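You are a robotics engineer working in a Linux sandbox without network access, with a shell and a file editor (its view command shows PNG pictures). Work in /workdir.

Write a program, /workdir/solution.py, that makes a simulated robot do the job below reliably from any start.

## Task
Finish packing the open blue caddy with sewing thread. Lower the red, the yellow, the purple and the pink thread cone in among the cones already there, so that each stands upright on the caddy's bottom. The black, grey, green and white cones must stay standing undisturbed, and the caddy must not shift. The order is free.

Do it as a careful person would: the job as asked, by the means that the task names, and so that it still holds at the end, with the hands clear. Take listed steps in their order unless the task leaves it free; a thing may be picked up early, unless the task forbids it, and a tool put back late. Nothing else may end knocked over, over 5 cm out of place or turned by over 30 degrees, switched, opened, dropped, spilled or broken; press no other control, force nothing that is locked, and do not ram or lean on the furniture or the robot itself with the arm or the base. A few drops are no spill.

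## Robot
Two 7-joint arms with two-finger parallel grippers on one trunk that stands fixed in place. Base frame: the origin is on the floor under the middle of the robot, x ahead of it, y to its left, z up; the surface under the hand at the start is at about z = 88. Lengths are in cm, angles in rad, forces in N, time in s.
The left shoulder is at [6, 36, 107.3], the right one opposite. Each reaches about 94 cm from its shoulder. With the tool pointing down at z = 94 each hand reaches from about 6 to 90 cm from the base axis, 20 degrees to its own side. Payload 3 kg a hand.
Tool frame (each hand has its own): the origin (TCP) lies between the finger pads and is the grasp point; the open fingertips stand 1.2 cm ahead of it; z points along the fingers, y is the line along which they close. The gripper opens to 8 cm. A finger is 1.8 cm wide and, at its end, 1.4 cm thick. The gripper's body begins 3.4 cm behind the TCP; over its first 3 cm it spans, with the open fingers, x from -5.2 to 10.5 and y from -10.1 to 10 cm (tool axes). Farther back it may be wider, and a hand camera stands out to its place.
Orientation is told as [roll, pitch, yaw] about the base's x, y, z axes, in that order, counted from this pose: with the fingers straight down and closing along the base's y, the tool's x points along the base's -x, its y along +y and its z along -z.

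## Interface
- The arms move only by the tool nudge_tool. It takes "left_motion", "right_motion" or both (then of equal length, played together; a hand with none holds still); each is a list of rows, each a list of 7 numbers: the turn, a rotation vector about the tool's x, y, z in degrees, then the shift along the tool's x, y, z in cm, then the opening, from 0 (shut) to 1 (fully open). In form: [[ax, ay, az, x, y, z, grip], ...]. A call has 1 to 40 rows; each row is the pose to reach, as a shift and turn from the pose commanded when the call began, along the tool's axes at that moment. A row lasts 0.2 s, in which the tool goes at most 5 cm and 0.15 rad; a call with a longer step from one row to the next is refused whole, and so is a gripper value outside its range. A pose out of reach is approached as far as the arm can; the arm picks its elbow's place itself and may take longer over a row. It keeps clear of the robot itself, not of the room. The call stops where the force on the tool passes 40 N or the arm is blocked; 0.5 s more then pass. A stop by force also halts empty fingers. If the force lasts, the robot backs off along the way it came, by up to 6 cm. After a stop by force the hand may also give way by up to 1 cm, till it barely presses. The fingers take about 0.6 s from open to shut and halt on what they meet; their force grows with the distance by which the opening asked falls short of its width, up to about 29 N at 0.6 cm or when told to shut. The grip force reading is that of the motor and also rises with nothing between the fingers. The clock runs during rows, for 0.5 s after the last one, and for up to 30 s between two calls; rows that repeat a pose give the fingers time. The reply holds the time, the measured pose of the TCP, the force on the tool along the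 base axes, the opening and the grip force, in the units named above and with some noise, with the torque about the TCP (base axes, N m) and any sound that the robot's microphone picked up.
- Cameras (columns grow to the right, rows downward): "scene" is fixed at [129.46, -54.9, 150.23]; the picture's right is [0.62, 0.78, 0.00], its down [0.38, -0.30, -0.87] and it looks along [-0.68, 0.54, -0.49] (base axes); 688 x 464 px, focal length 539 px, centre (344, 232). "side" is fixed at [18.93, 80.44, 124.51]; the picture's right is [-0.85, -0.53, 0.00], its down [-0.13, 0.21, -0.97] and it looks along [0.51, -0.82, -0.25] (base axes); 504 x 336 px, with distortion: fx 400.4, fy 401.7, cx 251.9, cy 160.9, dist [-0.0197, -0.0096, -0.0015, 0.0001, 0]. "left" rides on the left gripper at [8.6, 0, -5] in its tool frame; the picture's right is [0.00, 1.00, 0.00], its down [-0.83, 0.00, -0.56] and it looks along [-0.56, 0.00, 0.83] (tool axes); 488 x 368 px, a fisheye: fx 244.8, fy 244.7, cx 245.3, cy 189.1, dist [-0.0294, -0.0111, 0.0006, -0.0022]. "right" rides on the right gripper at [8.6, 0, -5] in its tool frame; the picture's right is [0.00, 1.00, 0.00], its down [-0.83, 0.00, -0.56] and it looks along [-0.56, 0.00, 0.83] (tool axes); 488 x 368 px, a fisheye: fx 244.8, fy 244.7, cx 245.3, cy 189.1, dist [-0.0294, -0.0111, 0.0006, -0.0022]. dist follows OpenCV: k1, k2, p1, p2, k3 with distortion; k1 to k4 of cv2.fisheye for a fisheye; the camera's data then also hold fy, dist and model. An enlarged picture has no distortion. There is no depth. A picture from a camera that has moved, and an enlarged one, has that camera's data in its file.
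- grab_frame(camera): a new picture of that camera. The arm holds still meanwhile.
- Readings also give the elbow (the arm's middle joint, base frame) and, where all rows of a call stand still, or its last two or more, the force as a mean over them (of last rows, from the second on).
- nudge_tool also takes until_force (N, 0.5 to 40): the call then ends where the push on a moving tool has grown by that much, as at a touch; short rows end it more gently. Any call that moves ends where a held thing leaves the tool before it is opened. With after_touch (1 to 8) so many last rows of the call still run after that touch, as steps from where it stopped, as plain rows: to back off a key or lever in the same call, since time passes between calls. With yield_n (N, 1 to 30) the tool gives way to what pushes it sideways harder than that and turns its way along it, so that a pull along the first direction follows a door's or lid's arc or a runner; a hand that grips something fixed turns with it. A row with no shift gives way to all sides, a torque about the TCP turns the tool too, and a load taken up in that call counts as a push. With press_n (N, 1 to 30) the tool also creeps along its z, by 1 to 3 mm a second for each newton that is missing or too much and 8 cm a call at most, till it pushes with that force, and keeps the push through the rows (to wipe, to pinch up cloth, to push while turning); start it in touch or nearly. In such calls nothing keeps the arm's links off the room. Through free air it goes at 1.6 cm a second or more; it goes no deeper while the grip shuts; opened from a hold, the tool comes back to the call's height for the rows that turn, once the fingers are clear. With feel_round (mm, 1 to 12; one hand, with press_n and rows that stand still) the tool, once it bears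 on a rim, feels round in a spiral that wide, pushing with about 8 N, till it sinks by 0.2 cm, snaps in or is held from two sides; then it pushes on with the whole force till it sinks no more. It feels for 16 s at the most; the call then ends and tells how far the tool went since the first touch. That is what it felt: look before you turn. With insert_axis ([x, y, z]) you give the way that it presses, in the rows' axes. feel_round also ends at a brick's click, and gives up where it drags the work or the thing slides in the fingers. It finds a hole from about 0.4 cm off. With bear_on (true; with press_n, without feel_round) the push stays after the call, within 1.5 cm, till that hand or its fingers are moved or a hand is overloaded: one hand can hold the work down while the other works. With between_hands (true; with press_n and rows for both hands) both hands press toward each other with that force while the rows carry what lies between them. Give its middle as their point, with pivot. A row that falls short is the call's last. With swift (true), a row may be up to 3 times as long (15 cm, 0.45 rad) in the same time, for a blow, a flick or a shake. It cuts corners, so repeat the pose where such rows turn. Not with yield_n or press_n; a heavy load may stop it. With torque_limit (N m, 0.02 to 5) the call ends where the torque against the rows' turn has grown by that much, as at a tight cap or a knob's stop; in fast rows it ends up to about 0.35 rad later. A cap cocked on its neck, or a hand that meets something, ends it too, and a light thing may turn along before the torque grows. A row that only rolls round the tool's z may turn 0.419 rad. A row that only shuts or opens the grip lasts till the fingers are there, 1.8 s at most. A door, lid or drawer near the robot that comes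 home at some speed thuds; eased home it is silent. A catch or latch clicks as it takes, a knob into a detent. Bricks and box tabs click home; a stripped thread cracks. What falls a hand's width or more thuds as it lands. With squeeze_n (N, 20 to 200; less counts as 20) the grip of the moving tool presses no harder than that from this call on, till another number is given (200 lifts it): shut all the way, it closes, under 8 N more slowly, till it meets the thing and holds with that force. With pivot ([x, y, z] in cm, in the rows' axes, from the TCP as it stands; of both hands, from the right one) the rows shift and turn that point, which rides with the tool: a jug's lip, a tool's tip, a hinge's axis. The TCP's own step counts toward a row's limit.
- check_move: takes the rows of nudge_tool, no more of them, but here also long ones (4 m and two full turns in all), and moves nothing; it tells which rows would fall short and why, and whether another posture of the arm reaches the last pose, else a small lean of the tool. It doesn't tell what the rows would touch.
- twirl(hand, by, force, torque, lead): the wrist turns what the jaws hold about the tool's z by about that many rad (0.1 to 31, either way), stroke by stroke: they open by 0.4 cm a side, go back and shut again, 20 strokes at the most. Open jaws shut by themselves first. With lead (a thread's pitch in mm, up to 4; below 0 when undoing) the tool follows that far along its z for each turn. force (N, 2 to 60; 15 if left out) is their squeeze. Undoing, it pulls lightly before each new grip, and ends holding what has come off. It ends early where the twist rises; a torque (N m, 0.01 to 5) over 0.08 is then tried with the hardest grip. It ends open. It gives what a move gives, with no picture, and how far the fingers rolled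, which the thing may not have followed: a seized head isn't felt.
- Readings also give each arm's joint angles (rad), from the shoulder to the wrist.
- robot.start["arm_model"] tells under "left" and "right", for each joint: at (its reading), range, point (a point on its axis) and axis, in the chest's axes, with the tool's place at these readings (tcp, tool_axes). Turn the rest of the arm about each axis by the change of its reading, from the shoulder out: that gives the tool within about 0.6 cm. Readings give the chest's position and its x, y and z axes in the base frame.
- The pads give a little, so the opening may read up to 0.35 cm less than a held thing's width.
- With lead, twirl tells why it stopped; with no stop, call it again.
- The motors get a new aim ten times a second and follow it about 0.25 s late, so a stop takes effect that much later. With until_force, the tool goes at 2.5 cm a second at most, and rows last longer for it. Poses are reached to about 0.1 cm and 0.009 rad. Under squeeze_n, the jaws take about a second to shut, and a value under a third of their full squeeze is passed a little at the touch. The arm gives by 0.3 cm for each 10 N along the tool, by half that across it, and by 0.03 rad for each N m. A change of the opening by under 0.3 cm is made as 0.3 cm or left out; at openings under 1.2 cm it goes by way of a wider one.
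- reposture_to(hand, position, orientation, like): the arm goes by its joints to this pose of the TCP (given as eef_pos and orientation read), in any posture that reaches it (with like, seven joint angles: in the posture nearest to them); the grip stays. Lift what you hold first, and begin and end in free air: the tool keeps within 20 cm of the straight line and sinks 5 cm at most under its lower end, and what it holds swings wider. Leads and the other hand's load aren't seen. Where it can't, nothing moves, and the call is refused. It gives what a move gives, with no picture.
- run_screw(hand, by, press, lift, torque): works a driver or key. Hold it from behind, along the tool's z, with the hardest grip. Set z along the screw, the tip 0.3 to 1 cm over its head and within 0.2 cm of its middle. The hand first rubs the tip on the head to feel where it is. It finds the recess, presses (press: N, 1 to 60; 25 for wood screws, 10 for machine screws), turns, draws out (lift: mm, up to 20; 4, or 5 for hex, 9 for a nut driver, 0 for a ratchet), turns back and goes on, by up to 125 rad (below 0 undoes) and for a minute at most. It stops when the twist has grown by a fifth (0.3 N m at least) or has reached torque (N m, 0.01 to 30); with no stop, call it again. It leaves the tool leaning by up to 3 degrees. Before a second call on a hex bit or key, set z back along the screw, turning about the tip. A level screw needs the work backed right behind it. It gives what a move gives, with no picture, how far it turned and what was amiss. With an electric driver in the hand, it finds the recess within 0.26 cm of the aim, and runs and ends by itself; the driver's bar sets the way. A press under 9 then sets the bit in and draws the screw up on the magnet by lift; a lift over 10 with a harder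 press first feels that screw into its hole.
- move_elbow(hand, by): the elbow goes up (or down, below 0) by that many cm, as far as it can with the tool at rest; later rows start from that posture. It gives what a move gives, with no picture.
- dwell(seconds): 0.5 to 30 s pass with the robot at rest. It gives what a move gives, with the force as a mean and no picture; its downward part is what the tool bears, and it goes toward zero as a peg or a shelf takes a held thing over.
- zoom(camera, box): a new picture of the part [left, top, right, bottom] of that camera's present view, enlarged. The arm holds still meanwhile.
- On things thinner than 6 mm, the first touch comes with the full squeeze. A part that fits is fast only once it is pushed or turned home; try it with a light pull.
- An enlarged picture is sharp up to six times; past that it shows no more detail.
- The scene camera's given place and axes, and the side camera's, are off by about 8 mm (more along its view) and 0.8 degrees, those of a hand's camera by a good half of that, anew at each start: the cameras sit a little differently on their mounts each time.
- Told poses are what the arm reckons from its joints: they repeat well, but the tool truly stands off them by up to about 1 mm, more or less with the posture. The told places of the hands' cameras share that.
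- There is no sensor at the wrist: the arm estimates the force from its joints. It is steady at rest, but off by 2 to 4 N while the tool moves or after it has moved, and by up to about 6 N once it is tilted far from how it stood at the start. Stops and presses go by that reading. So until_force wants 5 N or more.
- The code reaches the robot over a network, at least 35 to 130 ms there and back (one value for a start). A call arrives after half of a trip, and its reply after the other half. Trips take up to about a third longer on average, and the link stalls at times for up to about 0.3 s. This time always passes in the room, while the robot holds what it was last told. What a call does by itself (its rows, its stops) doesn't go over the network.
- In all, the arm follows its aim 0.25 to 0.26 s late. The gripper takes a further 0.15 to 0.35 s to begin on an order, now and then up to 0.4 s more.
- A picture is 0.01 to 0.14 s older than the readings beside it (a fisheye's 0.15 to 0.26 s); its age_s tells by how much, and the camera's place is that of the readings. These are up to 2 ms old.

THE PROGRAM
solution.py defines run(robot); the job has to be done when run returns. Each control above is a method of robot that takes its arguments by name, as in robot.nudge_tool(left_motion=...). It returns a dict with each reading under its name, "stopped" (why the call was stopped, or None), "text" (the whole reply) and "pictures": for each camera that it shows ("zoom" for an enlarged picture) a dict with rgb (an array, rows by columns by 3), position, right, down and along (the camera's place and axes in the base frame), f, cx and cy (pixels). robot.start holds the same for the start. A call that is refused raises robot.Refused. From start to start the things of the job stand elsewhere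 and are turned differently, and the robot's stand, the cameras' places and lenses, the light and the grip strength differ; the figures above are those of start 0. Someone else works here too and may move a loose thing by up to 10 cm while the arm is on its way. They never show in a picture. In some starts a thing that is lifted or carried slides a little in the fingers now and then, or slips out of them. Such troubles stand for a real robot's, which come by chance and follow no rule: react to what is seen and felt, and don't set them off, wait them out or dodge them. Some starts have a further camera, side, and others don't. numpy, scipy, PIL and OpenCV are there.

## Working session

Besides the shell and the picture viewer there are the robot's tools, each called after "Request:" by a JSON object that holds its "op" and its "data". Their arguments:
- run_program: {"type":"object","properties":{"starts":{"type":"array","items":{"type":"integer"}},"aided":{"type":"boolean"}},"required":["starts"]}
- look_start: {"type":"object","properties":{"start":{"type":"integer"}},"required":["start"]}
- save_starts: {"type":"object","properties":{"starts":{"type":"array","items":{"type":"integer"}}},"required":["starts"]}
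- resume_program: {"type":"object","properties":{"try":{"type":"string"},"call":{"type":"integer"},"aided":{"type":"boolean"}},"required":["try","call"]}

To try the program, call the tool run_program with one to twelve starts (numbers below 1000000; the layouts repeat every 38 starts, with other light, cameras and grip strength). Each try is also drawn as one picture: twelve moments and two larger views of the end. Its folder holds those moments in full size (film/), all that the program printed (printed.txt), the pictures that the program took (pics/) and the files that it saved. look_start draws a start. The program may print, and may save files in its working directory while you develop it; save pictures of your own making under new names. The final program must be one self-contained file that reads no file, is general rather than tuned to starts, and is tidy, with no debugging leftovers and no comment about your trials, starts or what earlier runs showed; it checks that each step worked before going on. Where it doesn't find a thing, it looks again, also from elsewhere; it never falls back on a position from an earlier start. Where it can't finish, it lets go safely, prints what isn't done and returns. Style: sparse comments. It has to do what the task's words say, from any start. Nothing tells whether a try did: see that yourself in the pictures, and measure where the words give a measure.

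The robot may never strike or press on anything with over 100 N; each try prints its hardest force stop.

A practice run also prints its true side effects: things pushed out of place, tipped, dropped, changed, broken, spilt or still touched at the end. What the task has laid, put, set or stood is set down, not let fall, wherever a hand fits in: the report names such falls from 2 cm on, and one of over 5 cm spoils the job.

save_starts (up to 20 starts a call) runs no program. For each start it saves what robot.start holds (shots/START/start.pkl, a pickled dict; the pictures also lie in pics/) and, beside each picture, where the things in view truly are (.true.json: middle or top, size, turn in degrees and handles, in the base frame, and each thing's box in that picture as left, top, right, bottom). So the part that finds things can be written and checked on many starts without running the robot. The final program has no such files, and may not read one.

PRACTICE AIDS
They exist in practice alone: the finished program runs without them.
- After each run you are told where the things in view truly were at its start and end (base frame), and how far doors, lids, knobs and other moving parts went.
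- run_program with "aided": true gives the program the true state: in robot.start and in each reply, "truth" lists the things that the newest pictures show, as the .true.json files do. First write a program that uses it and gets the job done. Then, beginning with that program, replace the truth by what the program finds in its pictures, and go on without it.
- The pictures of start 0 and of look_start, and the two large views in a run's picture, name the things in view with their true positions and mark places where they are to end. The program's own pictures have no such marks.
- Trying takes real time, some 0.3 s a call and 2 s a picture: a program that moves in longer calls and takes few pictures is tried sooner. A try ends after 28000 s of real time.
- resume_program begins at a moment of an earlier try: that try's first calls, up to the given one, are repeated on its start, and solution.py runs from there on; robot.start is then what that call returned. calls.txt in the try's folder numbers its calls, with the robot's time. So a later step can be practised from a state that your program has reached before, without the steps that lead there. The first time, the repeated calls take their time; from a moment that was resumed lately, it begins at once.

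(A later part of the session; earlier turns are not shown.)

Request:
{"op": "run_program", "data": {"starts": [162,163,164,165,166,167,168,169,170,171,172,173], "aided": false}}

```text
start 162: the program ran to its end; ended at 305 s after 146 calls; force stops 0; side effects: none; picture: runs/040_start162/film.png
truly, at the start (base frame, cm): thread cone middle [53.9, 28.5, 93.7], turned -71.0 degrees; thread cone middle [91.0, 37.4, 93.7], turned -158.0 degrees; thread cone middle [82.9, -46.3, 93.7], turned 53.0 degrees; thread cone middle [82.2, -32.8, 93.7], turned 58.0 degrees; thread cone middle [91.3, 8.5, 94.1], turned 180.0 degrees; thread cone middle [91.3, -12.5, 94.1], turned 180.0 degrees; thread cone middle [78.3, 8.5, 94.1], turned 180.0 degrees; thread cone middle [78.3, -12.5, 94.1], turned 180.0 degrees; laundry list pad middle [68.0, -48.0, 88.4], turned -86.0 degrees; film sleeve middle [75.0, 45.0, 88.0], its own corners [[85.0, 58.0, 88.0], [65.0, 58.0, 88.0], [65.0, 32.0, 88.0], [85.0, 32.0, 88.0]], 100% lying open
truly, at the end (base frame, cm): thread cone middle [84.9, 3.4, 94.1], turned -54.0 degrees; room caddy top [84.8, -2.0, 88.3], turned -90.0 degrees; thread cone middle [78.6, -2.0, 94.1], turned 174.0 degrees; thread cone middle [84.9, -7.9, 94.1], turned 71.0 degrees; thread cone middle [90.5, -2.4, 94.1], turned 42.0 degrees; thread cone middle [91.3, 8.5, 94.1], turned 180.0 degrees; thread cone middle [91.3, -12.5, 94.1], turned 180.0 degrees; thread cone middle [78.3, 8.5, 94.1], turned 180.0 degrees; thread cone middle [78.3, -12.5, 94.1], turned 180.0 degrees; laundry list pad middle [68.0, -48.0, 88.4], turned -86.0 degrees; film sleeve middle [75.0, 45.0, 88.0], its own corners [[85.0, 58.0, 88.0], [65.0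, 58.0, 88.0], [65.0, 32.0, 88.0], [85.0, 32.0, 88.0]], 100% lying open
truly, parts that move: bag sealer timer dial turns from -80 (shut) to 80 (open) degrees: -80 at the start, -80 to -80 on the way, -80 at the end; bag sealer arm turns from 0 (shut) to 18 (open) degrees: -0 at the start, -0 to -0 on the way, -0 at the end; ticket printer power switch turns from 0 (shut) to 24 (open) degrees: -0 at the start, -0 to -0 on the way, -0 at the end; ticket printer print key slides from 0 (shut) to 3 (open) mm: -0 at the start, -0 to -0 on the way, -0 at the end; tickets drawer slides from 0 (shut) to 390 (open) mm: 0 at the start, 0 to 0 on the way, 0 at the end; ticket printer lid turns from 0 (shut) to 95 (open) degrees: -0 at the start, -0 to -0 on the way, -0 at the end
All four cones stand in the caddy.

start 163: the program ran to its end; ended at 303 s after 144 calls; force stops 0; side effects: none; picture: runs/040_start163/film.png
truly, at the start (base frame, cm): thread cone middle [67.0, 21.2, 93.7], turned 96.0 degrees; room caddy top [78.8, -7.0, 88.3], turned -90.0 degrees; thread cone middle [86.2, 16.2, 93.7], turned -2.0 degrees; thread cone middle [56.1, -11.8, 93.7], turned -153.0 degrees; thread cone middle [70.8, -33.3, 93.7], turned -174.0 degrees; thread cone middle [85.3, 3.5, 94.1], turned -180.0 degrees; thread cone middle [85.3, -17.5, 94.1], turned 180.0 degrees; thread cone middle [72.3, 3.5, 94.1], turned 180.0 degrees; thread cone middle [72.3, -17.5, 94.1], turned 180.0 degrees; laundry list pad middle [68.0, -53.0, 88.4], turned -86.0 degrees; film sleeve middle [75.0, 40.0, 88.0], its own corners [[85.0, 53.0, 88.0], [65.0, 53.0, 88.0], [65.0, 27.0, 88.0], [85.0, 27.0, 88.0]], 100% lying open; room caddy middle [78.8, -7.0, 93.0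], turned -90.0 degrees
truly, at the end (base frame, cm): thread cone middle [78.9, -1.0, 94.1], turned 94.0 degrees; room caddy top [78.8, -7.0, 88.3], turned -90.0 degrees; thread cone middle [73.2, -6.8, 94.1], turned -1.0 degrees; thread cone middle [84.4, -7.2, 94.1], turned -138.0 degrees; thread cone middle [78.5, -13.0, 94.1], turned -159.0 degrees; thread cone middle [85.3, 3.5, 94.1], turned -180.0 degrees; thread cone middle [85.3, -17.5, 94.1], turned -180.0 degrees; thread cone middle [72.3, 3.5, 94.1], turned -180.0 degrees; thread cone middle [72.3, -17.5, 94.1], turned -180.0 degrees; laundry list pad middle [68.0, -53.0, 88.4], turned -86.0 degrees; film sleeve middle [75.0, 40.0, 88.0], its own corners [[85.0, 53.0, 88.0], [65.0, 53.0, 88.0], [65.0, 27.0, 88.0], [85.0, 27.0, 88.0]], 100% lying open
truly, parts that move: bag sealer timer dial turns from -80 (shut) to 80 (open) degrees: -80 at the start, -80 to -80 on the way, -80 at the end; tickets drawer slides from 0 (shut) to 390 (open) mm: 0 at the start, 0 to 0 on the way, 0 at the end; bag sealer arm turns from 0 (shut) to 18 (open) degrees: -0 at the start, -0 to -0 on the way, -0 at the end; ticket printer power switch turns from 0 (shut) to 24 (open) degrees: -0 at the start, -0 to -0 on the way, -0 at the end
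All four cones stand in the caddy.

start 164: the program ran to its end; ended at 323 s after 151 calls; force stops 0; side effects: none; picture: runs/040_start164/film.png
truly, at the start (base frame, cm): thread cone middle [55.6, 15.8, 93.7], turned 175.0 degrees; room caddy top [79.3, -7.0, 88.3], turned -90.0 degrees; thread cone middle [90.4, 25.4, 93.7], turned -168.0 degrees; thread cone middle [59.9, -21.1, 93.7], turned 30.0 degrees; thread cone middle [79.7, -26.9, 93.7], turned 1.0 degrees; thread cone middle [85.8, 3.5, 94.1], turned 180.0 degrees; thread cone middle [85.8, -17.5, 94.1], turned 180.0 degrees; thread cone middle [72.8, 3.5, 94.1], turned 180.0 degrees; thread cone middle [72.8, -17.5, 94.1], turned 180.0 degrees; film sleeve middle [75.0, 40.0, 88.0], its own corners [[85.0, 53.0, 88.0], [65.0, 53.0, 88.0], [65.0, 27.0, 88.0], [85.0, 27.0, 88.0]], 100% lying open; room caddy middle [79.3, -7.0, 93.0], turned -90.0 degrees; laundry list pad middle [68.0, -53.0, 88.4], turned -86.0 degrees
truly, at the end (base frame, cm): thread cone middle [79.4, -1.4, 94.1], turned -170.0 degrees; room caddy top [79.3, -7.0, 88.3], turned -90.0 degrees; thread cone middle [73.7, -7.0, 94.1], turned 163.0 degrees; thread cone middle [85.0, -7.2, 94.1], turned 54.0 degrees; thread cone middle [79.2, -13.0, 94.1], turned 28.0 degrees; thread cone middle [85.8, 3.5, 94.1], turned 180.0 degrees; thread cone middle [85.8, -17.5, 94.1], turned 180.0 degrees; thread cone middle [72.8, 3.5, 94.1], turned 180.0 degrees; thread cone middle [72.8, -17.5, 94.1], turned 180.0 degrees; laundry list pad middle [68.0, -53.0, 88.4], turned -86.0 degrees; film sleeve middle [75.0, 40.0, 88.0], its own corners [[85.0, 53.0, 88.0], [65.0, 53.0, 88.0], [65.0, 27.0, 88.0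], [85.0, 27.0, 88.0]], 100% lying open
truly, parts that move: bag sealer timer dial turns from -80 (shut) to 80 (open) degrees: -80 at the start, -80 to -80 on the way, -80 at the end; tickets drawer slides from 0 (shut) to 390 (open) mm: 0 at the start, 0 to 0 on the way, 0 at the end; bag sealer arm turns from 0 (shut) to 18 (open) degrees: -0 at the start, -0 to -0 on the way, -0 at the end
yellow: the cone is not where it was; looking for it again
All four cones stand in the caddy.

start 165: the program ran to its end; ended at 357 s after 172 calls; force stops 0; side effects: none; picture: runs/040_start165/film.png
truly, at the start (base frame, cm): thread cone middle [65.7, 38.1, 93.7], turned 74.0 degrees; room caddy top [80.0, -8.9, 88.3], turned -90.0 degrees; thread cone middle [95.5, 30.3, 93.7], turned 20.0 degrees; thread cone middle [59.9, -20.7, 93.7], turned -58.0 degrees; thread cone middle [82.8, -35.3, 93.7], turned 36.0 degrees; thread cone middle [86.5, 1.6, 94.1], turned 180.0 degrees; thread cone middle [86.5, -19.4, 94.1], turned 180.0 degrees; thread cone middle [73.5, 1.6, 94.1], turned 180.0 degrees; thread cone middle [73.5, -19.4, 94.1], turned 180.0 degrees; room caddy middle [80.0, -8.9, 93.0], turned -90.0 degrees; laundry list pad middle [73.0, -48.0, 88.4], turned -86.0 degrees; film sleeve middle [80.0, 45.0, 88.0], its own corners [[90.0, 58.0, 88.0], [70.0, 58.0, 88.0], [70.0, 32.0, 88.0], [90.0, 32.0, 88.0]], 100% lying open
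truly, at the end (base frame, cm): thread cone middle [79.9, -3.1, 94.1], turned 74.0 degrees; room caddy top [80.0, -8.9, 88.3], turned -90.0 degrees; thread cone middle [74.3, -8.8, 94.1], turned -10.0 degrees; thread cone middle [85.8, -9.1, 94.1], turned -39.0 degrees; thread cone middle [79.8, -14.8, 94.1], turned 126.0 degrees; thread cone middle [86.5, 1.6, 94.1], turned 180.0 degrees; thread cone middle [86.5, -19.4, 94.1], turned 180.0 degrees; thread cone middle [73.5, 1.6, 94.1], turned 180.0 degrees; thread cone middle [73.5, -19.4, 94.1], turned 180.0 degrees; laundry list pad middle [73.0, -48.0, 88.4], turned -86.0 degrees
truly, parts that move: tickets drawer slides from 0 (shut) to 390 (open) mm: 0 at the start, 0 to 0 on the way, 0 at the end; bag sealer arm turns from 0 (shut) to 18 (open) degrees: -0 at the start, -0 to -0 on the way, -0 at the end; bag sealer timer dial turns from -80 (shut) to 80 (open) degrees: -80 at the start, -80 to -80 on the way, -80 at the end; ticket printer power switch turns from 0 (shut) to 24 (open) degrees: -0 at the start, -0 to -0 on the way, -0 at the end; ticket printer print key slides from 0 (shut) to 3 (open) mm: -0 at the start, -0 to -0 on the way, -0 at the end
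yellow: the cone slipped out; looking for it again
All four cones stand in the caddy.

start 166: the program ran to its end; ended at 347 s after 162 calls; force stops 0; side effects: none; picture: runs/040_start166/film.png
truly, at the start (base frame, cm): thread cone middle [63.2, 22.0, 93.7], turned 59.0 degrees; room caddy top [83.7, -2.0, 88.3], turned -90.0 degrees; thread cone middle [91.9, 44.1, 93.7], turned 45.0 degrees; thread cone middle [78.1, -26.5, 93.7], turned -90.0 degrees; thread cone middle [92.8, -44.8, 93.7], turned 38.0 degrees; thread cone middle [90.2, 8.5, 94.1], turned 180.0 degrees; thread cone middle [90.2, -12.5, 94.1], turned 180.0 degrees; thread cone middle [77.2, 8.5, 94.1], turned 180.0 degrees; thread cone middle [77.2, -12.5, 94.1], turned 180.0 degrees; room caddy middle [83.7, -2.0, 93.0], turned -90.0 degrees; film sleeve middle [75.0, 45.0, 88.0], its own corners [[85.0, 58.0, 88.0], [65.0, 58.0, 88.0], [65.0, 32.0, 88.0], [85.0, 32.0, 88.0]], 100% lying open; laundry list pad middle [68.0, -48.0, 88.4], turned -86.0 degrees; bag sealer timer dial middle [96.8, 30.0, 91.2], turned to -80.0 degrees (shut -80.0, open 80.0)
truly, at the end (base frame, cm): thread cone middle [83.8, 3.7, 94.1], turned 71.0 degrees; room caddy top [83.7, -2.0, 88.3], turned -90.0 degrees; thread cone middle [77.8, -1.7, 94.1], turned 12.0 degrees; thread cone middle [83.5, -7.8, 94.1], turned -87.0 degrees; thread cone middle [89.5, -2.0, 94.1], turned 39.0 degrees; thread cone middle [90.2, 8.5, 94.1], turned 180.0 degrees; thread cone middle [90.2, -12.5, 94.1], turned 180.0 degrees; thread cone middle [77.2, 8.5, 94.1], turned 180.0 degrees; thread cone middle [77.2, -12.5, 94.1], turned 180.0 degrees; laundry list pad middle [68.0, -48.0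, 88.4], turned -86.0 degrees; film sleeve middle [75.0, 45.0, 88.0], its own corners [[85.0, 58.0, 88.0], [65.0, 58.0, 88.0], [65.0, 32.0, 88.0], [85.0, 32.0, 88.0]], 100% lying open
truly, parts that move: bag sealer timer dial turns from -80 (shut) to 80 (open) degrees: -80 at the start, -80 to -80 on the way, -80 at the end; bag sealer arm turns from 0 (shut) to 18 (open) degrees: -0 at the start, -0 to -0 on the way, -0 at the end; ticket printer print key slides from 0 (shut) to 3 (open) mm: -0 at the start, -0 to -0 on the way, -0 at the end; ticket printer power switch turns from 0 (shut) to 24 (open) degrees: -0 at the start, -0 to -0 on the way, -0 at the end; ticket printer lid turns from 0 (shut) to 95 (open) degrees: -0 at the start, -0 to -0 on the way, -0 at the end; tickets drawer slides from 0 (shut) to 390 (open) mm: 0 at the start, 0 to 0 on the way, 0 at the end
pink: the cone is not where it was; looking for it again
All four cones stand in the caddy.

start 167: the program ran to its end; ended at 300 s after 144 calls; force stops 0; side effects: none; picture: runs/040_start167/film.png
truly, at the start (base frame, cm): thread cone middle [59.3, 18.7, 93.7], turned 13.0 degrees; room caddy top [64.4, -2.0, 88.3], turned -90.0 degrees; thread cone middle [89.6, 34.4, 93.7], turned 120.0 degrees; thread cone middle [59.7, -27.8, 93.7], turned 19.0 degrees; thread cone middle [92.8, -20.2, 93.7], turned 5.0 degrees; thread cone middle [70.9, 8.5, 94.1], turned 180.0 degrees; thread cone middle [70.9, -12.5, 94.1], turned 180.0 degrees; thread cone middle [57.9, 8.5, 94.1], turned 180.0 degrees; thread cone middle [57.9, -12.5, 94.1], turned 180.0 degrees; room caddy middle [64.4, -2.0, 93.0], turned -90.0 degrees; laundry list pad middle [68.0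, -48.0, 88.4], turned -86.0 degrees
truly, at the end (base frame, cm): thread cone middle [64.4, 3.7, 94.1], turned 63.0 degrees; room caddy top [64.4, -2.0, 88.3], turned -90.0 degrees; thread cone middle [58.3, -1.9, 94.1], turned 94.0 degrees; thread cone middle [64.5, -7.5, 94.1], turned 97.0 degrees; thread cone middle [70.4, -2.0, 94.1], turned -5.0 degrees; thread cone middle [70.9, 8.5, 94.1], turned 180.0 degrees; thread cone middle [70.9, -12.5, 94.1], turned 180.0 degrees; thread cone middle [57.9, 8.5, 94.1], turned 180.0 degrees; thread cone middle [57.9, -12.5, 94.1], turned 180.0 degrees; laundry list pad middle [68.0, -48.0, 88.4], turned -86.0 degrees; film sleeve middle [75.0, 45.0, 88.0], its own corners [[85.0, 58.0, 88.0], [65.0, 58.0, 88.0], [65.0, 32.0, 88.0], [85.0, 32.0, 88.0]], 100% lying open
truly, parts that move: tickets drawer slides from 0 (shut) to 390 (open) mm: 0 at the start, 0 to 0 on the way, 0 at the end; bag sealer timer dial turns from -80 (shut) to 80 (open) degrees: -80 at the start, -80 to -80 on the way, -80 at the end; bag sealer arm turns from 0 (shut) to 18 (open) degrees: -0 at the start, -0 to -0 on the way, -0 at the end
All four cones stand in the caddy.

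start 168: the program ran to its end; ended at 348 s after 171 calls; force stops 0; side effects: none; picture: runs/040_start168/film.png
truly, at the start (base frame, cm): thread cone middle [91.4, 28.9, 93.7], turned -164.0 degrees; room caddy top [82.6, -7.0, 88.3], turned -90.0 degrees; thread cone middle [71.5, 17.0, 93.7], turned -71.0 degrees; thread cone middle [62.6, -19.0, 93.7], turned -131.0 degrees; thread cone middle [84.9, -48.3, 93.7], turned -159.0 degrees; thread cone middle [89.1, 3.5, 94.1], turned 180.0 degrees; thread cone middle [89.1, -17.5, 94.1], turned 180.0 degrees; thread cone middle [76.1, 3.5, 94.1], turned 180.0 degrees; thread cone middle [76.1, -17.5, 94.1], turned 180.0 degrees; laundry list pad middle [68.0, -53.0, 88.4], turned -86.0 degrees
truly, at the end (base frame, cm): thread cone middle [76.8, -7.2, 94.1], turned 169.0 degrees; room caddy top [82.6, -7.0, 88.3], turned -90.0 degrees; thread cone middle [82.5, -1.4, 94.1], turned -50.0 degrees; thread cone middle [82.8, -12.9, 94.1], turned -140.0 degrees; thread cone middle [88.3, -7.1, 94.1], turned -147.0 degrees; thread cone middle [89.1, 3.5, 94.1], turned 180.0 degrees; thread cone middle [89.1, -17.5, 94.1], turned 180.0 degrees; thread cone middle [76.1, 3.5, 94.1], turned 180.0 degrees; thread cone middle [76.1, -17.5, 94.1], turned 180.0 degrees; laundry list pad middle [68.0, -53.0, 88.4], turned -86.0 degrees; film sleeve middle [75.0, 40.0, 88.0], its own corners [[85.0, 53.0, 88.0], [65.0, 53.0, 88.0], [65.0, 27.0, 88.0], [85.0, 27.0, 88.0]], 100% lying open
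truly, parts that move: bag sealer timer dial turns from -80 (shut) to 80 (open) degrees: -80 at the start, -80 to -80 on the way, -80 at the end; bag sealer arm turns from 0 (shut) to 18 (open) degrees: -0 at the start, -0 to -0 on the way, -0 at the end; tickets drawer slides from 0 (shut) to 390 (open) mm: 0 at the start, 0 to 0 on the way, 0 at the end; ticket printer print key slides from 0 (shut) to 3 (open) mm: -0 at the start, -0 to -0 on the way, -0 at the end; ticket printer power switch turns from 0 (shut) to 24 (open) degrees: -0 at the start, -0 to -0 on the way, -0 at the end; ticket printer lid turns from 0 (shut) to 95 (open) degrees: -0 at the start, -0 to -0 on the way, -0 at the end
purple: the cone slipped out; looking for it again
All four cones stand in the caddy.

start 169: the program ran to its end; ended at 331 s after 157 calls; force stops 0; side effects: none; picture: runs/040_start169/film.png
truly, at the start (base frame, cm): thread cone middle [58.8, 21.6, 93.7], turned 77.0 degrees; room caddy top [75.0, -3.1, 88.3], turned -90.0 degrees; thread cone middle [88.9, 22.4, 93.7], turned 12.0 degrees; thread cone middle [61.2, -25.8, 93.7], turned 96.0 degrees; thread cone middle [82.7, -45.9, 93.7], turned -97.0 degrees; thread cone middle [81.5, 7.4, 94.1], turned -180.0 degrees; thread cone middle [81.5, -13.6, 94.1], turned -180.0 degrees; thread cone middle [68.5, 7.4, 94.1], turned -180.0 degrees; thread cone middle [68.5, -13.6, 94.1], turned -180.0 degrees; room caddy middle [75.0, -3.1, 93.0], turned -90.0 degrees; film sleeve middle [75.0, 40.0, 88.0], its own corners [[85.0, 53.0, 88.0], [65.0, 53.0, 88.0], [65.0, 27.0, 88.0], [85.0, 27.0, 88.0]], 100% lying open; laundry list pad middle [68.0, -53.0, 88.4], turned -86.0 degrees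; bag sealer timer dial middle [96.8, 25.0, 91.2], turned to -80.0 degrees (shut -80.0, open 80.0); bag sealer arm middle [102.0, 35.7, 103.9], turned to -0.0 degrees (shut 0.0, open 18.0)
truly, at the end (base frame, cm): thread cone middle [75.1, 3.0, 94.1], turned 77.0 degrees; room caddy top [75.0, -3.1, 88.3], turned -90.0 degrees; thread cone middle [69.0, -2.8, 94.1], turned -10.0 degrees; thread cone middle [74.9, -8.9, 94.1], turned 102.0 degrees; thread cone middle [81.0, -3.2, 94.1], turned -56.0 degrees; thread cone middle [81.5, 7.4, 94.1], turned -180.0 degrees; thread cone middle [81.5, -13.6, 94.1], turned -180.0 degrees; thread cone middle [68.5, 7.4, 94.1], turned -180.0 degrees; thread cone middle [68.5, -13.6, 94.1], turned -180.0 degrees; laundry list pad middle [68.0, -53.0, 88.4], turned -86.0 degrees; film sleeve middle [75.0, 40.0, 88.0], its own corners [[85.0, 53.0, 88.0], [65.0, 53.0, 88.0], [65.0, 27.0, 88.0], [85.0, 27.0, 88.0]], 100% lying open
truly, parts that move: bag sealer timer dial turns from -80 (shut) to 80 (open) degrees: -80 at the start, -80 to -80 on the way, -80 at the end; bag sealer arm turns from 0 (shut) to 18 (open) degrees: -0 at the start, -0 to -0 on the way, -0 at the end; ticket printer print key slides from 0 (shut) to 3 (open) mm: -0 at the start, -0 to -0 on the way, -0 at the end; ticket printer lid turns from 0 (shut) to 95 (open) degrees: -0 at the start, -0 to -0 on the way, -0 at the end; ticket printer power switch turns from 0 (shut) to 24 (open) degrees: -0 at the start, -0 to -0 on the way, -0 at the end; tickets drawer slides from 0 (shut) to 390 (open) mm: 0 at the start, 0 to 0 on the way, 0 at the end
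red: the cone is not where it was; looking for it again
All four cones stand in the caddy.

start 170: the program ran to its end; ended at 285 s after 138 calls; force stops 0; side effects: none; picture: runs/040_start170/film.png
truly, at the start (base frame, cm): thread cone middle [58.7, 20.1, 93.7], turned -94.0 degrees; room caddy top [75.0, -16.6, 88.3], turned -90.0 degrees; thread cone middle [88.7, 21.6, 93.7], turned -63.0 degrees; thread cone middle [63.3, -40.3, 93.7], turned 17.0 degrees; thread cone middle [89.7, -56.5, 93.7], turned -43.0 degrees; thread cone middle [81.5, -6.1, 94.1], turned 180.0 degrees; thread cone middle [81.5, -27.1, 94.1], turned 180.0 degrees; thread cone middle [68.5, -6.1, 94.1], turned 180.0 degrees; thread cone middle [68.5, -27.1, 94.1], turned 180.0 degrees; laundry list pad middle [68.0, -53.0, 88.4], turned -86.0 degrees; room caddy middle [75.0, -16.6, 93.0], turned -90.0 degrees; film sleeve middle [75.0, 40.0, 88.0], its own corners [[85.0, 53.0, 88.0], [65.0, 53.0, 88.0], [65.0, 27.0, 88.0], [85.0, 27.0, 88.0]], 100% lying open
truly, at the end (base frame, cm): thread cone middle [75.3, -10.7, 94.1], turned -71.0 degrees; room caddy top [75.0, -16.6, 88.3], turned -90.0 degrees; thread cone middle [69.1, -16.4, 94.1], turned -78.0 degrees; thread cone middle [74.9, -22.4, 94.1], turned 107.0 degrees; thread cone middle [81.0, -16.7, 94.1], turned 15.0 degrees; thread cone middle [81.5, -6.1, 94.1], turned -180.0 degrees; thread cone middle [81.5, -27.1, 94.1], turned -180.0 degrees; thread cone middle [68.5, -6.1, 94.1], turned -180.0 degrees; thread cone middle [68.5, -27.1, 94.1], turned -180.0 degrees; laundry list pad middle [68.0, -53.0, 88.4], turned -86.0 degrees; film sleeve middle [75.0, 40.0, 88.0], its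 own corners [[85.0, 53.0, 88.0], [65.0, 53.0, 88.0], [65.0, 27.0, 88.0], [85.0, 27.0, 88.0]], 100% lying open
truly, parts that move: bag sealer timer dial turns from -80 (shut) to 80 (open) degrees: -80 at the start, -80 to -80 on the way, -80 at the end; tickets drawer slides from 0 (shut) to 390 (open) mm: 0 at the start, 0 to 0 on the way, 0 at the end; bag sealer arm turns from 0 (shut) to 18 (open) degrees: -0 at the start, -0 to -0 on the way, -0 at the end; ticket printer print key slides from 0 (shut) to 3 (open) mm: -0 at the start, -0 to -0 on the way, -0 at the end; ticket printer power switch turns from 0 (shut) to 24 (open) degrees: -0 at the start, -0 to -0 on the way, -0 at the end; ticket printer lid turns from 0 (shut) to 95 (open) degrees: -0 at the start, -0 to -0 on the way, -0 at the end
All four cones stand in the caddy.

start 171: the program ran to its end; ended at 303 s after 148 calls; force stops 0; side effects: none; picture: runs/040_start171/film.png
truly, at the start (base frame, cm): thread cone middle [53.4, 18.9, 93.7], turned -134.0 degrees; room caddy top [65.5, -2.0, 88.3], turned -90.0 degrees; thread cone middle [57.9, 40.5, 93.7], turned 159.0 degrees; thread cone middle [52.7, -34.3, 93.7], turned -95.0 degrees; thread cone middle [77.5, -27.6, 93.7], turned -168.0 degrees; thread cone middle [72.0, 8.5, 94.1], turned 180.0 degrees; thread cone middle [72.0, -12.5, 94.1], turned 180.0 degrees; thread cone middle [59.0, 8.5, 94.1], turned 180.0 degrees; thread cone middle [59.0, -12.5, 94.1], turned 180.0 degrees; room caddy middle [65.5, -2.0, 93.0], turned -90.0 degrees; laundry list pad middle [68.0, -48.0, 88.4], turned -86.0 degrees; film sleeve middle [75.0, 45.0, 88.0], its own corners [[85.0, 58.0, 88.0], [65.0, 58.0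, 88.0], [65.0, 32.0, 88.0], [85.0, 32.0, 88.0]], 100% lying open
truly, at the end (base frame, cm): thread cone middle [65.4, 3.5, 94.1], turned -127.0 degrees; room caddy top [65.5, -2.0, 88.3], turned -90.0 degrees; thread cone middle [59.5, -2.2, 94.1], turned 134.0 degrees; thread cone middle [71.3, -2.0, 94.1], turned -70.0 degrees; thread cone middle [65.5, -7.7, 94.1], turned -150.0 degrees; thread cone middle [72.0, 8.5, 94.1], turned 180.0 degrees; thread cone middle [72.0, -12.5, 94.1], turned 180.0 degrees; thread cone middle [59.0, 8.5, 94.1], turned 180.0 degrees; thread cone middle [59.0, -12.5, 94.1], turned 180.0 degrees; laundry list pad middle [68.0, -48.0, 88.4], turned -86.0 degrees; film sleeve middle [75.0, 45.0, 88.0], its own corners [[85.0, 58.0, 88.0], [65.0, 58.0, 88.0], [65.0, 32.0, 88.0], [85.0, 32.0, 88.0]], 100% lying open
truly, parts that move: tickets drawer slides from 0 (shut) to 390 (open) mm: 0 at the start, 0 to 0 on the way, 0 at the end; bag sealer timer dial turns from -80 (shut) to 80 (open) degrees: -80 at the start, -80 to -80 on the way, -80 at the end; ticket printer power switch turns from 0 (shut) to 24 (open) degrees: -0 at the start, -0 to -0 on the way, -0 at the end; ticket printer print key slides from 0 (shut) to 3 (open) mm: -0 at the start, -0 to -0 on the way, -0 at the end; bag sealer arm turns from 0 (shut) to 18 (open) degrees: -0 at the start, -0 to -0 on the way, -0 at the end
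All four cones stand in the caddy.

start 172: the program ran to its end; ended at 369 s after 177 calls; force stops 0; side effects: none; picture: runs/040_start172/film.png
truly, at the start (base frame, cm): thread cone middle [55.9, 26.9, 93.7], turned 67.0 degrees; room caddy top [69.3, -2.0, 88.3], turned -90.0 degrees; thread cone middle [88.5, 27.1, 93.7], turned 24.0 degrees; thread cone middle [63.4, -28.3, 93.7], turned 4.0 degrees; thread cone middle [72.8, -22.8, 93.7], turned 32.0 degrees; thread cone middle [75.8, 8.5, 94.1], turned 180.0 degrees; thread cone middle [75.8, -12.5, 94.1], turned 180.0 degrees; thread cone middle [62.8, 8.5, 94.1], turned 180.0 degrees; thread cone middle [62.8, -12.5, 94.1], turned 180.0 degrees; room caddy middle [69.3, -2.0, 93.0], turned -90.0 degrees; laundry list pad middle [68.0, -48.0, 88.4], turned -86.0 degrees; film sleeve middle [75.0, 45.0, 88.0], its own corners [[85.0, 58.0, 88.0], [65.0, 58.0, 88.0], [65.0, 32.0, 88.0], [85.0, 32.0, 88.0]], 100% lying open
truly, at the end (base frame, cm): thread cone middle [69.4, 4.0, 94.1], turned 66.0 degrees; room caddy top [69.3, -2.0, 88.3], turned -90.0 degrees; thread cone middle [63.7, -1.8, 94.1], turned 6.0 degrees; thread cone middle [69.1, -7.8, 94.1], turned 27.0 degrees; thread cone middle [75.1, -2.1, 94.1], turned 2.0 degrees; thread cone middle [75.8, 8.5, 94.1], turned 180.0 degrees; thread cone middle [75.8, -12.5, 94.1], turned 180.0 degrees; thread cone middle [62.8, 8.5, 94.1], turned 180.0 degrees; thread cone middle [62.8, -12.5, 94.1], turned 180.0 degrees; laundry list pad middle [68.0, -48.0, 88.4], turned -86.0 degrees; film sleeve middle [75.0, 45.0, 88.0], its own corners [[85.0, 58.0, 88.0], [65.0, 58.0, 88.0], [65.0, 32.0, 88.0], [85.0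, 32.0, 88.0]], 100% lying open
truly, parts that move: tickets drawer slides from 0 (shut) to 390 (open) mm: 0 at the start, 0 to 0 on the way, 0 at the end; bag sealer timer dial turns from -80 (shut) to 80 (open) degrees: -80 at the start, -80 to -80 on the way, -80 at the end; bag sealer arm turns from 0 (shut) to 18 (open) degrees: -0 at the start, -0 to -0 on the way, -0 at the end
purple: the cone is not where it was; looking for it again
yellow: the cone slipped out; looking for it again
All four cones stand in the caddy.

start 173: the program ran to its end; ended at 383 s after 191 calls; force stops 0; side effects: none; picture: runs/040_start173/film.png
truly, at the start (base frame, cm): thread cone middle [58.9, 10.0, 93.7], turned 156.0 degrees; room caddy top [82.0, -7.0, 88.3], turned -90.0 degrees; thread cone middle [84.6, 15.9, 93.7], turned -163.0 degrees; thread cone middle [87.8, -31.3, 93.7], turned 45.0 degrees; thread cone middle [83.8, -40.7, 93.7], turned -177.0 degrees; thread cone middle [88.5, 3.5, 94.1], turned -180.0 degrees; thread cone middle [88.5, -17.5, 94.1], turned -180.0 degrees; thread cone middle [75.5, 3.5, 94.1], turned 180.0 degrees; thread cone middle [75.5, -17.5, 94.1], turned 180.0 degrees; laundry list pad middle [68.0, -53.0, 88.4], turned -86.0 degrees; film sleeve middle [75.0, 40.0, 88.0], its own corners [[85.0, 53.0, 88.0], [65.0, 53.0, 88.0], [65.0, 27.0, 88.0], [85.0, 27.0, 88.0]], 100% lying open; room caddy middle [82.0, -7.0, 93.0], turned -90.0 degrees
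truly, at the end (base frame, cm): thread cone middle [75.8, -6.8, 94.1], turned 153.0 degrees; room caddy top [82.0, -7.0, 88.3], turned -90.0 degrees; thread cone middle [82.2, -1.3, 94.1], turned -145.0 degrees; thread cone middle [81.8, -12.4, 94.1], turned 48.0 degrees; thread cone middle [87.8, -6.8, 94.1], turned -175.0 degrees; thread cone middle [88.5, 3.5, 94.1], turned 180.0 degrees; thread cone middle [88.5, -17.5, 94.1], turned 180.0 degrees; thread cone middle [75.5, 3.5, 94.1], turned 180.0 degrees; thread cone middle [75.5, -17.5, 94.1], turned 180.0 degrees; laundry list pad middle [68.0, -53.0, 88.4], turned -86.0 degrees; film sleeve middle [75.0, 40.0, 88.0], its own corners [[85.0, 53.0, 88.0], [65.0, 53.0, 88.0], [65.0, 27.0, 88.0], [85.0, 27.0, 88.0]], 100% lying open
truly, parts that move: bag sealer timer dial turns from -80 (shut) to 80 (open) degrees: -80 at the start, -80 to -80 on the way, -80 at the end; bag sealer arm turns from 0 (shut) to 18 (open) degrees: -0 at the start, -0 to -0 on the way, -0 at the end; ticket printer print key slides from 0 (shut) to 3 (open) mm: -0 at the start, -0 to -0 on the way, -0 at the end; ticket printer power switch turns from 0 (shut) to 24 (open) degrees: -0 at the start, -0 to -0 on the way, -0 at the end; ticket printer lid turns from 0 (shut) to 95 (open) degrees: -0 at the start, -0 to -0 on the way, -0 at the end; tickets drawer slides from 0 (shut) to 390 (open) mm: 0 at the start, 0 to 0 on the way, 0 at the end
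red: the cone slipped out; looking for it again
red: the cone slipped out; looking for it again
All four cones stand in the caddy.
```

Request:
{"op": "run_program", "data": {"starts": [174,175,176,177,178,179,180], "aided": false}}

```text
start 174: the program ran to its end; ended at 322 s after 159 calls; force stops 0; side effects: none; picture: runs/041_start174/film.png
truly, at the start (base frame, cm): thread cone middle [54.6, 30.4, 93.7], turned -50.0 degrees; room caddy top [68.1, 3.0, 88.3], turned -90.0 degrees; thread cone middle [90.3, 34.2, 93.7], turned -45.0 degrees; thread cone middle [58.8, -19.0, 93.7], turned 165.0 degrees; thread cone middle [69.1, -25.1, 93.7], turned -68.0 degrees; thread cone middle [74.6, 13.5, 94.1], turned 180.0 degrees; thread cone middle [74.6, -7.5, 94.1], turned 180.0 degrees; thread cone middle [61.6, 13.5, 94.1], turned 180.0 degrees; thread cone middle [61.6, -7.5, 94.1], turned 180.0 degrees; laundry list pad middle [68.0, -43.0, 88.4], turned -86.0 degrees; room caddy middle [68.1, 3.0, 93.0], turned -90.0 degrees
truly, at the end (base frame, cm): thread cone middle [68.3, 8.6, 94.1], turned -67.0 degrees; room caddy top [68.1, 3.0, 88.3], turned -90.0 degrees; thread cone middle [74.0, 3.0, 94.1], turned -79.0 degrees; thread cone middle [67.8, -2.8, 94.1], turned 126.0 degrees; thread cone middle [62.1, 3.1, 94.1], turned -61.0 degrees; thread cone middle [74.6, 13.5, 94.1], turned 180.0 degrees; thread cone middle [74.6, -7.5, 94.1], turned 180.0 degrees; thread cone middle [61.6, 13.5, 94.1], turned 180.0 degrees; thread cone middle [61.6, -7.5, 94.1], turned 180.0 degrees; laundry list pad middle [68.0, -43.0, 88.4], turned -86.0 degrees; film sleeve middle [75.0, 50.0, 88.0], its own corners [[85.0,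 63.0, 88.0], [65.0, 63.0, 88.0], [65.0, 37.0, 88.0], [85.0, 37.0, 88.0]], 100% lying open
truly, parts that move: bag sealer arm turns from 0 (shut) to 18 (open) degrees: -0 at the start, -0 to -0 on the way, -0 at the end; bag sealer timer dial turns from -80 (shut) to 80 (open) degrees: -80 at the start, -80 to -80 on the way, -80 at the end; tickets drawer slides from 0 (shut) to 390 (open) mm: 0 at the start, 0 to 0 on the way, 0 at the end; ticket printer power switch turns from 0 (shut) to 24 (open) degrees: -0 at the start, -0 to -0 on the way, -0 at the end
purple: the cone is not where it was; looking for it again
All four cones stand in the caddy.

start 175: the program ran to its end; ended at 381 s after 182 calls; force stops 0; side effects: none; picture: runs/041_start175/film.png
truly, at the start (base frame, cm): thread cone middle [70.2, 17.0, 93.7], turned -145.0 degrees; room caddy top [75.0, -9.4, 88.3], turned -90.0 degrees; thread cone middle [70.4, 26.8, 93.7], turned 81.0 degrees; thread cone middle [56.4, -16.3, 93.7], turned -123.0 degrees; thread cone middle [87.4, -40.5, 93.7], turned -81.0 degrees; thread cone middle [81.5, 1.1, 94.1], turned 180.0 degrees; thread cone middle [81.5, -19.9, 94.1], turned 180.0 degrees; thread cone middle [68.5, 1.1, 94.1], turned 180.0 degrees; thread cone middle [68.5, -19.9, 94.1], turned 180.0 degrees; laundry list pad middle [68.0, -48.0, 88.4], turned -86.0 degrees; room caddy middle [75.0, -9.4, 93.0], turned -90.0 degrees; ink pad middle [74.0, -66.0, 88.6], turned -90.0 degrees; film sleeve middle [75.0, 45.0, 88.0], its own corners [[85.0, 58.0, 88.0], [65.0, 58.0, 88.0], [65.0, 32.0, 88.0], [85.0, 32.0, 88.0]], 100% lying open
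truly, at the end (base frame, cm): thread cone middle [69.1, -9.4, 94.1], turned -98.0 degrees; room caddy top [75.0, -9.4, 88.3], turned -90.0 degrees; thread cone middle [74.8, -2.5, 94.1], turned 85.0 degrees; thread cone middle [75.0, -14.7, 94.1], turned -124.0 degrees; thread cone middle [80.7, -8.6, 94.1], turned -81.0 degrees; thread cone middle [81.5, 1.1, 94.1], turned 180.0 degrees; thread cone middle [81.5, -19.9, 94.1], turned 180.0 degrees; thread cone middle [68.5, 1.1, 94.1], turned 180.0 degrees; thread cone middle [68.5, -19.9, 94.1], turned 180.0 degrees; laundry list pad middle [68.0, -48.0, 88.4], turned -86.0 degrees; film sleeve middle [75.0, 45.0, 88.0], its own corners [[85.0, 58.0, 88.0], [65.0, 58.0, 88.0], [65.0, 32.0, 88.0], [85.0, 32.0, 88.0]], 100% lying open
truly, parts that move: bag sealer timer dial turns from -80 (shut) to 80 (open) degrees: -80 at the start, -80 to -80 on the way, -80 at the end; bag sealer arm turns from 0 (shut) to 18 (open) degrees: -0 at the start, -0 to -0 on the way, -0 at the end; tickets drawer slides from 0 (shut) to 390 (open) mm: 0 at the start, 0 to 0 on the way, 0 at the end; ticket printer print key slides from 0 (shut) to 3 (open) mm: -0 at the start, -0 to -0 on the way, -0 at the end; ticket printer power switch turns from 0 (shut) to 24 (open) degrees: -0 at the start, -0 to -0 on the way, -0 at the end; ticket printer lid turns from 0 (shut) to 95 (open) degrees: -0 at the start, -0 to -0 on the way, -0 at the end
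red: the cone is not where it was; looking for it again
pink: the cone slipped out; looking for it again
All four cones stand in the caddy.

start 176: the program ran to its end; ended at 716 s after 331 calls; force stops 0; side effects: none; picture: runs/041_start176/film.png
truly, at the start (base frame, cm): thread cone middle [53.5, 14.0, 93.7], turned 101.0 degrees; room caddy top [78.7, -7.0, 88.3], turned -90.0 degrees; thread cone middle [75.7, 13.6, 93.7], turned -39.0 degrees; thread cone middle [56.9, -33.0, 93.7], turned -125.0 degrees; thread cone middle [75.6, -31.5, 93.7], turned 152.0 degrees; thread cone middle [85.2, 3.5, 94.1], turned 180.0 degrees; thread cone middle [85.2, -17.5, 94.1], turned 180.0 degrees; thread cone middle [72.2, 3.5, 94.1], turned 180.0 degrees; thread cone middle [72.2, -17.5, 94.1], turned 180.0 degrees; laundry list pad middle [68.0, -53.0, 88.4], turned -86.0 degrees; film sleeve middle [75.0, 40.0, 88.0], its own corners [[85.0, 53.0, 88.0], [65.0, 53.0, 88.0], [65.0, 27.0, 88.0], [85.0, 27.0, 88.0]], 100% lying open
truly, at the end (base frame, cm): thread cone middle [78.8, -1.3, 94.1], turned 119.0 degrees; room caddy top [78.7, -7.0, 88.3], turned -90.0 degrees; thread cone middle [73.0, -6.9, 94.1], turned -4.0 degrees; thread cone middle [84.5, -7.0, 94.1], turned -98.0 degrees; thread cone middle [78.7, -12.5, 94.1], turned -94.0 degrees; thread cone middle [85.2, 3.5, 94.1], turned -180.0 degrees; thread cone middle [85.2, -17.5, 94.1], turned -180.0 degrees; thread cone middle [72.2, 3.5, 94.1], turned -180.0 degrees; thread cone middle [72.2, -17.5, 94.1], turned -180.0 degrees; laundry list pad middle [68.0, -53.0, 88.4], turned -86.0 degrees; film sleeve middle [75.0, 40.0, 88.0], its own corners [[85.0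, 53.0, 88.0], [65.0, 53.0, 88.0], [65.0, 27.0, 88.0], [85.0, 27.0, 88.0]], 100% lying open
truly, parts that move: bag sealer timer dial turns from -80 (shut) to 80 (open) degrees: -80 at the start, -80 to -80 on the way, -80 at the end; tickets drawer slides from 0 (shut) to 390 (open) mm: 0 at the start, 0 to 0 on the way, 0 at the end; bag sealer arm turns from 0 (shut) to 18 (open) degrees: -0 at the start, -0 to -0 on the way, -0 at the end; ticket printer power switch turns from 0 (shut) to 24 (open) degrees: -0 at the start, -0 to -0 on the way, -0 at the end
pink: the cone slipped out; looking for it again
pink: the fingers did not close on the thread; looking for it again
pink: the cone had to be put back; looking at everything again
All four cones stand in the caddy.

start 177: the program ran to its end; ended at 384 s after 189 calls; force stops 0; side effects: none; picture: runs/041_start177/film.png
truly, at the start (base frame, cm): thread cone middle [58.9, 25.3, 93.7], turned -154.0 degrees; room caddy top [83.3, -2.0, 88.3], turned -90.0 degrees; thread cone middle [69.3, 25.3, 93.7], turned -29.0 degrees; thread cone middle [64.9, -27.5, 93.7], turned 72.0 degrees; thread cone middle [81.8, -23.3, 93.7], turned 48.0 degrees; thread cone middle [89.8, 8.5, 94.1], turned 180.0 degrees; thread cone middle [89.8, -12.5, 94.1], turned 180.0 degrees; thread cone middle [76.8, 8.5, 94.1], turned 180.0 degrees; thread cone middle [76.8, -12.5, 94.1], turned 180.0 degrees; laundry list pad middle [73.0, -48.0, 88.4], turned -86.0 degrees; room caddy middle [83.3, -2.0, 93.0], turned -90.0 degrees
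truly, at the end (base frame, cm): thread cone middle [83.4, 3.6, 94.1], turned -146.0 degrees; room caddy top [83.3, -2.0, 88.3], turned -90.0 degrees; thread cone middle [77.5, -1.8, 94.1], turned -49.0 degrees; thread cone middle [82.8, -8.2, 94.1], turned 77.0 degrees; thread cone middle [88.9, -2.6, 94.1], turned 2.0 degrees; thread cone middle [89.8, 8.5, 94.1], turned 180.0 degrees; thread cone middle [89.8, -12.5, 94.1], turned 180.0 degrees; thread cone middle [76.8, 8.5, 94.1], turned 180.0 degrees; thread cone middle [76.8, -12.5, 94.1], turned 180.0 degrees; laundry list pad middle [73.0, -48.0, 88.4], turned -86.0 degrees
truly, parts that move: bag sealer timer dial turns from -80 (shut) to 80 (open) degrees: -80 at the start, -80 to -80 on the way, -80 at the end; tickets drawer slides from 0 (shut) to 390 (open) mm: 0 at the start, 0 to 0 on the way, 0 at the end; ticket printer power switch turns from 0 (shut) to 24 (open) degrees: -0 at the start, -0 to -0 on the way, -0 at the end; bag sealer arm turns from 0 (shut) to 18 (open) degrees: -0 at the start, -0 to -0 on the way, -0 at the end
purple: the cone is not where it was; looking for it again
yellow: the cone slipped out; looking for it again
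All four cones stand in the caddy.

start 178: the program ran to its end; ended at 378 s after 185 calls; force stops 0; side effects: none; picture: runs/041_start178/film.png
truly, at the start (base frame, cm): thread cone middle [55.4, 44.9, 93.7], turned -37.0 degrees; room caddy top [67.1, -2.0, 88.3], turned -90.0 degrees; thread cone middle [67.9, 21.5, 93.7], turned 79.0 degrees; thread cone middle [61.5, -28.1, 93.7], turned -47.0 degrees; thread cone middle [71.4, -33.3, 93.7], turned -128.0 degrees; thread cone middle [73.6, 8.5, 94.1], turned 180.0 degrees; thread cone middle [73.6, -12.5, 94.1], turned 180.0 degrees; thread cone middle [60.6, 8.5, 94.1], turned 180.0 degrees; thread cone middle [60.6, -12.5, 94.1], turned 180.0 degrees; laundry list pad middle [68.0, -48.0, 88.4], turned -86.0 degrees; room caddy middle [67.1, -2.0, 93.0], turned -90.0 degrees; film sleeve middle [75.0, 45.0, 88.0], its own corners [[85.0, 58.0, 88.0], [65.0, 58.0, 88.0], [65.0, 32.0, 88.0], [85.0, 32.0, 88.0]], 100% lying open; bag sealer timer dial middle [96.8, 30.0, 91.2], turned to -80.0 degrees (shut -80.0, open 80.0); bag sealer arm middle [102.0, 40.7, 103.9], turned to -0.0 degrees (shut 0.0, open 18.0)
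truly, at the end (base frame, cm): thread cone middle [67.0, 3.8, 94.1], turned -59.0 degrees; room caddy top [67.1, -2.0, 88.3], turned -90.0 degrees; thread cone middle [61.2, -1.9, 94.1], turned 92.0 degrees; thread cone middle [72.9, -2.0, 94.1], turned -28.0 degrees; thread cone middle [66.9, -7.6, 94.1], turned -104.0 degrees; thread cone middle [73.6, 8.5, 94.1], turned 180.0 degrees; thread cone middle [73.6, -12.5, 94.1], turned 180.0 degrees; thread cone middle [60.6, 8.5, 94.1], turned 180.0 degrees; thread cone middle [60.6, -12.5, 94.1], turned 180.0 degrees; laundry list pad middle [68.0, -48.0, 88.4], turned -86.0 degrees; film sleeve middle [75.0, 45.0, 88.0], its own corners [[85.0, 58.0, 88.0], [65.0, 58.0, 88.0], [65.0, 32.0, 88.0], [85.0, 32.0, 88.0]], 100% lying open
truly, parts that move: bag sealer timer dial turns from -80 (shut) to 80 (open) degrees: -80 at the start, -80 to -80 on the way, -80 at the end; bag sealer arm turns from 0 (shut) to 18 (open) degrees: -0 at the start, -0 to -0 on the way, -0 at the end; tickets drawer slides from 0 (shut) to 390 (open) mm: 0 at the start, 0 to 0 on the way, 0 at the end; ticket printer power switch turns from 0 (shut) to 24 (open) degrees: -0 at the start, -0 to -0 on the way, -0 at the end; ticket printer print key slides from 0 (shut) to 3 (open) mm: -0 at the start, -0 to -0 on the way, -0 at the end
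pink: the cone slipped out; looking for it again
yellow: the cone is not where it was; looking for it again
All four cones stand in the caddy.

start 179: the program ran to its end; ended at 320 s after 158 calls; force stops 0; side effects: none; picture: runs/041_start179/film.png
truly, at the start (base frame, cm): thread cone middle [94.2, 32.7, 93.7], turned -117.0 degrees; room caddy top [83.0, -2.0, 88.3], turned -90.0 degrees; thread cone middle [84.0, 21.1, 93.7], turned -92.0 degrees; thread cone middle [59.2, -20.7, 93.7], turned 58.0 degrees; thread cone middle [83.3, -32.8, 93.7], turned -64.0 degrees; thread cone middle [89.5, 8.5, 94.1], turned 180.0 degrees; thread cone middle [89.5, -12.5, 94.1], turned 180.0 degrees; thread cone middle [76.5, 8.5, 94.1], turned 180.0 degrees; thread cone middle [76.5, -12.5, 94.1], turned 180.0 degrees; laundry list pad middle [73.0, -48.0, 88.4], turned -86.0 degrees; room caddy middle [83.0, -2.0, 93.0], turned -90.0 degrees; film sleeve middle [80.0, 45.0, 88.0], its own corners [[90.0, 58.0, 88.0], [70.0, 58.0, 88.0], [70.0, 32.0, 88.0], [90.0, 32.0, 88.0]], 100% lying open
truly, at the end (base frame, cm): thread cone middle [77.4, -2.3, 94.1], turned -143.0 degrees; room caddy top [83.0, -2.0, 88.3], turned -90.0 degrees; thread cone middle [83.2, 3.6, 94.1], turned -84.0 degrees; thread cone middle [89.0, -2.3, 94.1], turned 44.0 degrees; thread cone middle [83.4, -7.7, 94.1], turned -56.0 degrees; thread cone middle [89.5, 8.5, 94.1], turned 180.0 degrees; thread cone middle [89.5, -12.5, 94.1], turned 180.0 degrees; thread cone middle [76.5, 8.5, 94.1], turned 180.0 degrees; thread cone middle [76.5, -12.5, 94.1], turned 180.0 degrees; laundry list pad middle [73.0, -48.0, 88.4], turned -86.0 degrees
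truly, parts that move: bag sealer timer dial turns from -80 (shut) to 80 (open) degrees: -80 at the start, -80 to -80 on the way, -80 at the end; tickets drawer slides from 0 (shut) to 390 (open) mm: 0 at the start, 0 to 0 on the way, 0 at the end; bag sealer arm turns from 0 (shut) to 18 (open) degrees: -0 at the start, -0 to -0 on the way, -0 at the end; ticket printer power switch turns from 0 (shut) to 24 (open) degrees: -0 at the start, -0 to -0 on the way, -0 at the end; ticket printer print key slides from 0 (shut) to 3 (open) mm: -0 at the start, -0 to -0 on the way, -0 at the end
All four cones stand in the caddy.

start 180: the program ran to its end; ended at 360 s after 149 calls; force stops 0; side effects: none; picture: runs/041_start180/film.png
truly, at the start (base frame, cm): thread cone middle [74.8, 26.0, 93.7], turned -44.0 degrees; room caddy top [81.8, 3.0, 88.3], turned -90.0 degrees; thread cone middle [85.9, 30.6, 93.7], turned -84.0 degrees; thread cone middle [86.3, -24.4, 93.7], turned -130.0 degrees; thread cone middle [98.3, -39.1, 93.7], turned 178.0 degrees; thread cone middle [88.3, 13.5, 94.1], turned 180.0 degrees; thread cone middle [88.3, -7.5, 94.1], turned -180.0 degrees; thread cone middle [75.3, 13.5, 94.1], turned 180.0 degrees; thread cone middle [75.3, -7.5, 94.1], turned 180.0 degrees; laundry list pad middle [68.0, -43.0, 88.4], turned -86.0 degrees; film sleeve middle [75.0, 50.0, 88.0], its own corners [[85.0, 63.0, 88.0], [65.0, 63.0, 88.0], [65.0, 37.0, 88.0], [85.0, 37.0, 88.0]], 100% lying open
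truly, at the end (base frame, cm): thread cone middle [87.7, 1.2, 94.1], turned -29.0 degrees; room caddy top [81.8, 3.0, 88.3], turned -90.0 degrees; thread cone middle [82.1, 9.3, 94.1], turned -85.0 degrees; thread cone middle [81.2, -2.7, 94.1], turned -125.0 degrees; thread cone middle [75.9, 3.8, 94.1], turned 180.0 degrees; thread cone middle [88.3, 13.5, 94.1], turned 180.0 degrees; thread cone middle [88.3, -7.5, 94.1], turned 180.0 degrees; thread cone middle [75.3, 13.5, 94.1], turned 180.0 degrees; thread cone middle [75.3, -7.5, 94.1], turned 180.0 degrees; laundry list pad middle [68.0, -43.0, 88.4], turned -86.0 degrees; film sleeve middle [75.0, 50.0, 88.0], its own corners [[85.0, 63.0, 88.0], [65.0, 63.0, 88.0], [65.0, 37.0, 88.0], [85.0, 37.0, 88.0]], 100% lying open
truly, parts that move: bag sealer timer dial turns from -80 (shut) to 80 (open) degrees: -80 at the start, -80 to -80 on the way, -80 at the end; bag sealer arm turns from 0 (shut) to 18 (open) degrees: -0 at the start, -0 to -0 on the way, -0 at the end; ticket printer print key slides from 0 (shut) to 3 (open) mm: -0 at the start, -0 to -0 on the way, -0 at the end; ticket printer power switch turns from 0 (shut) to 24 (open) degrees: -0 at the start, -0 to -0 on the way, -0 at the end; ticket printer lid turns from 0 (shut) to 95 (open) degrees: -0 at the start, -0 to -0 on the way, -0 at the end
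All four cones stand in the caddy.
```

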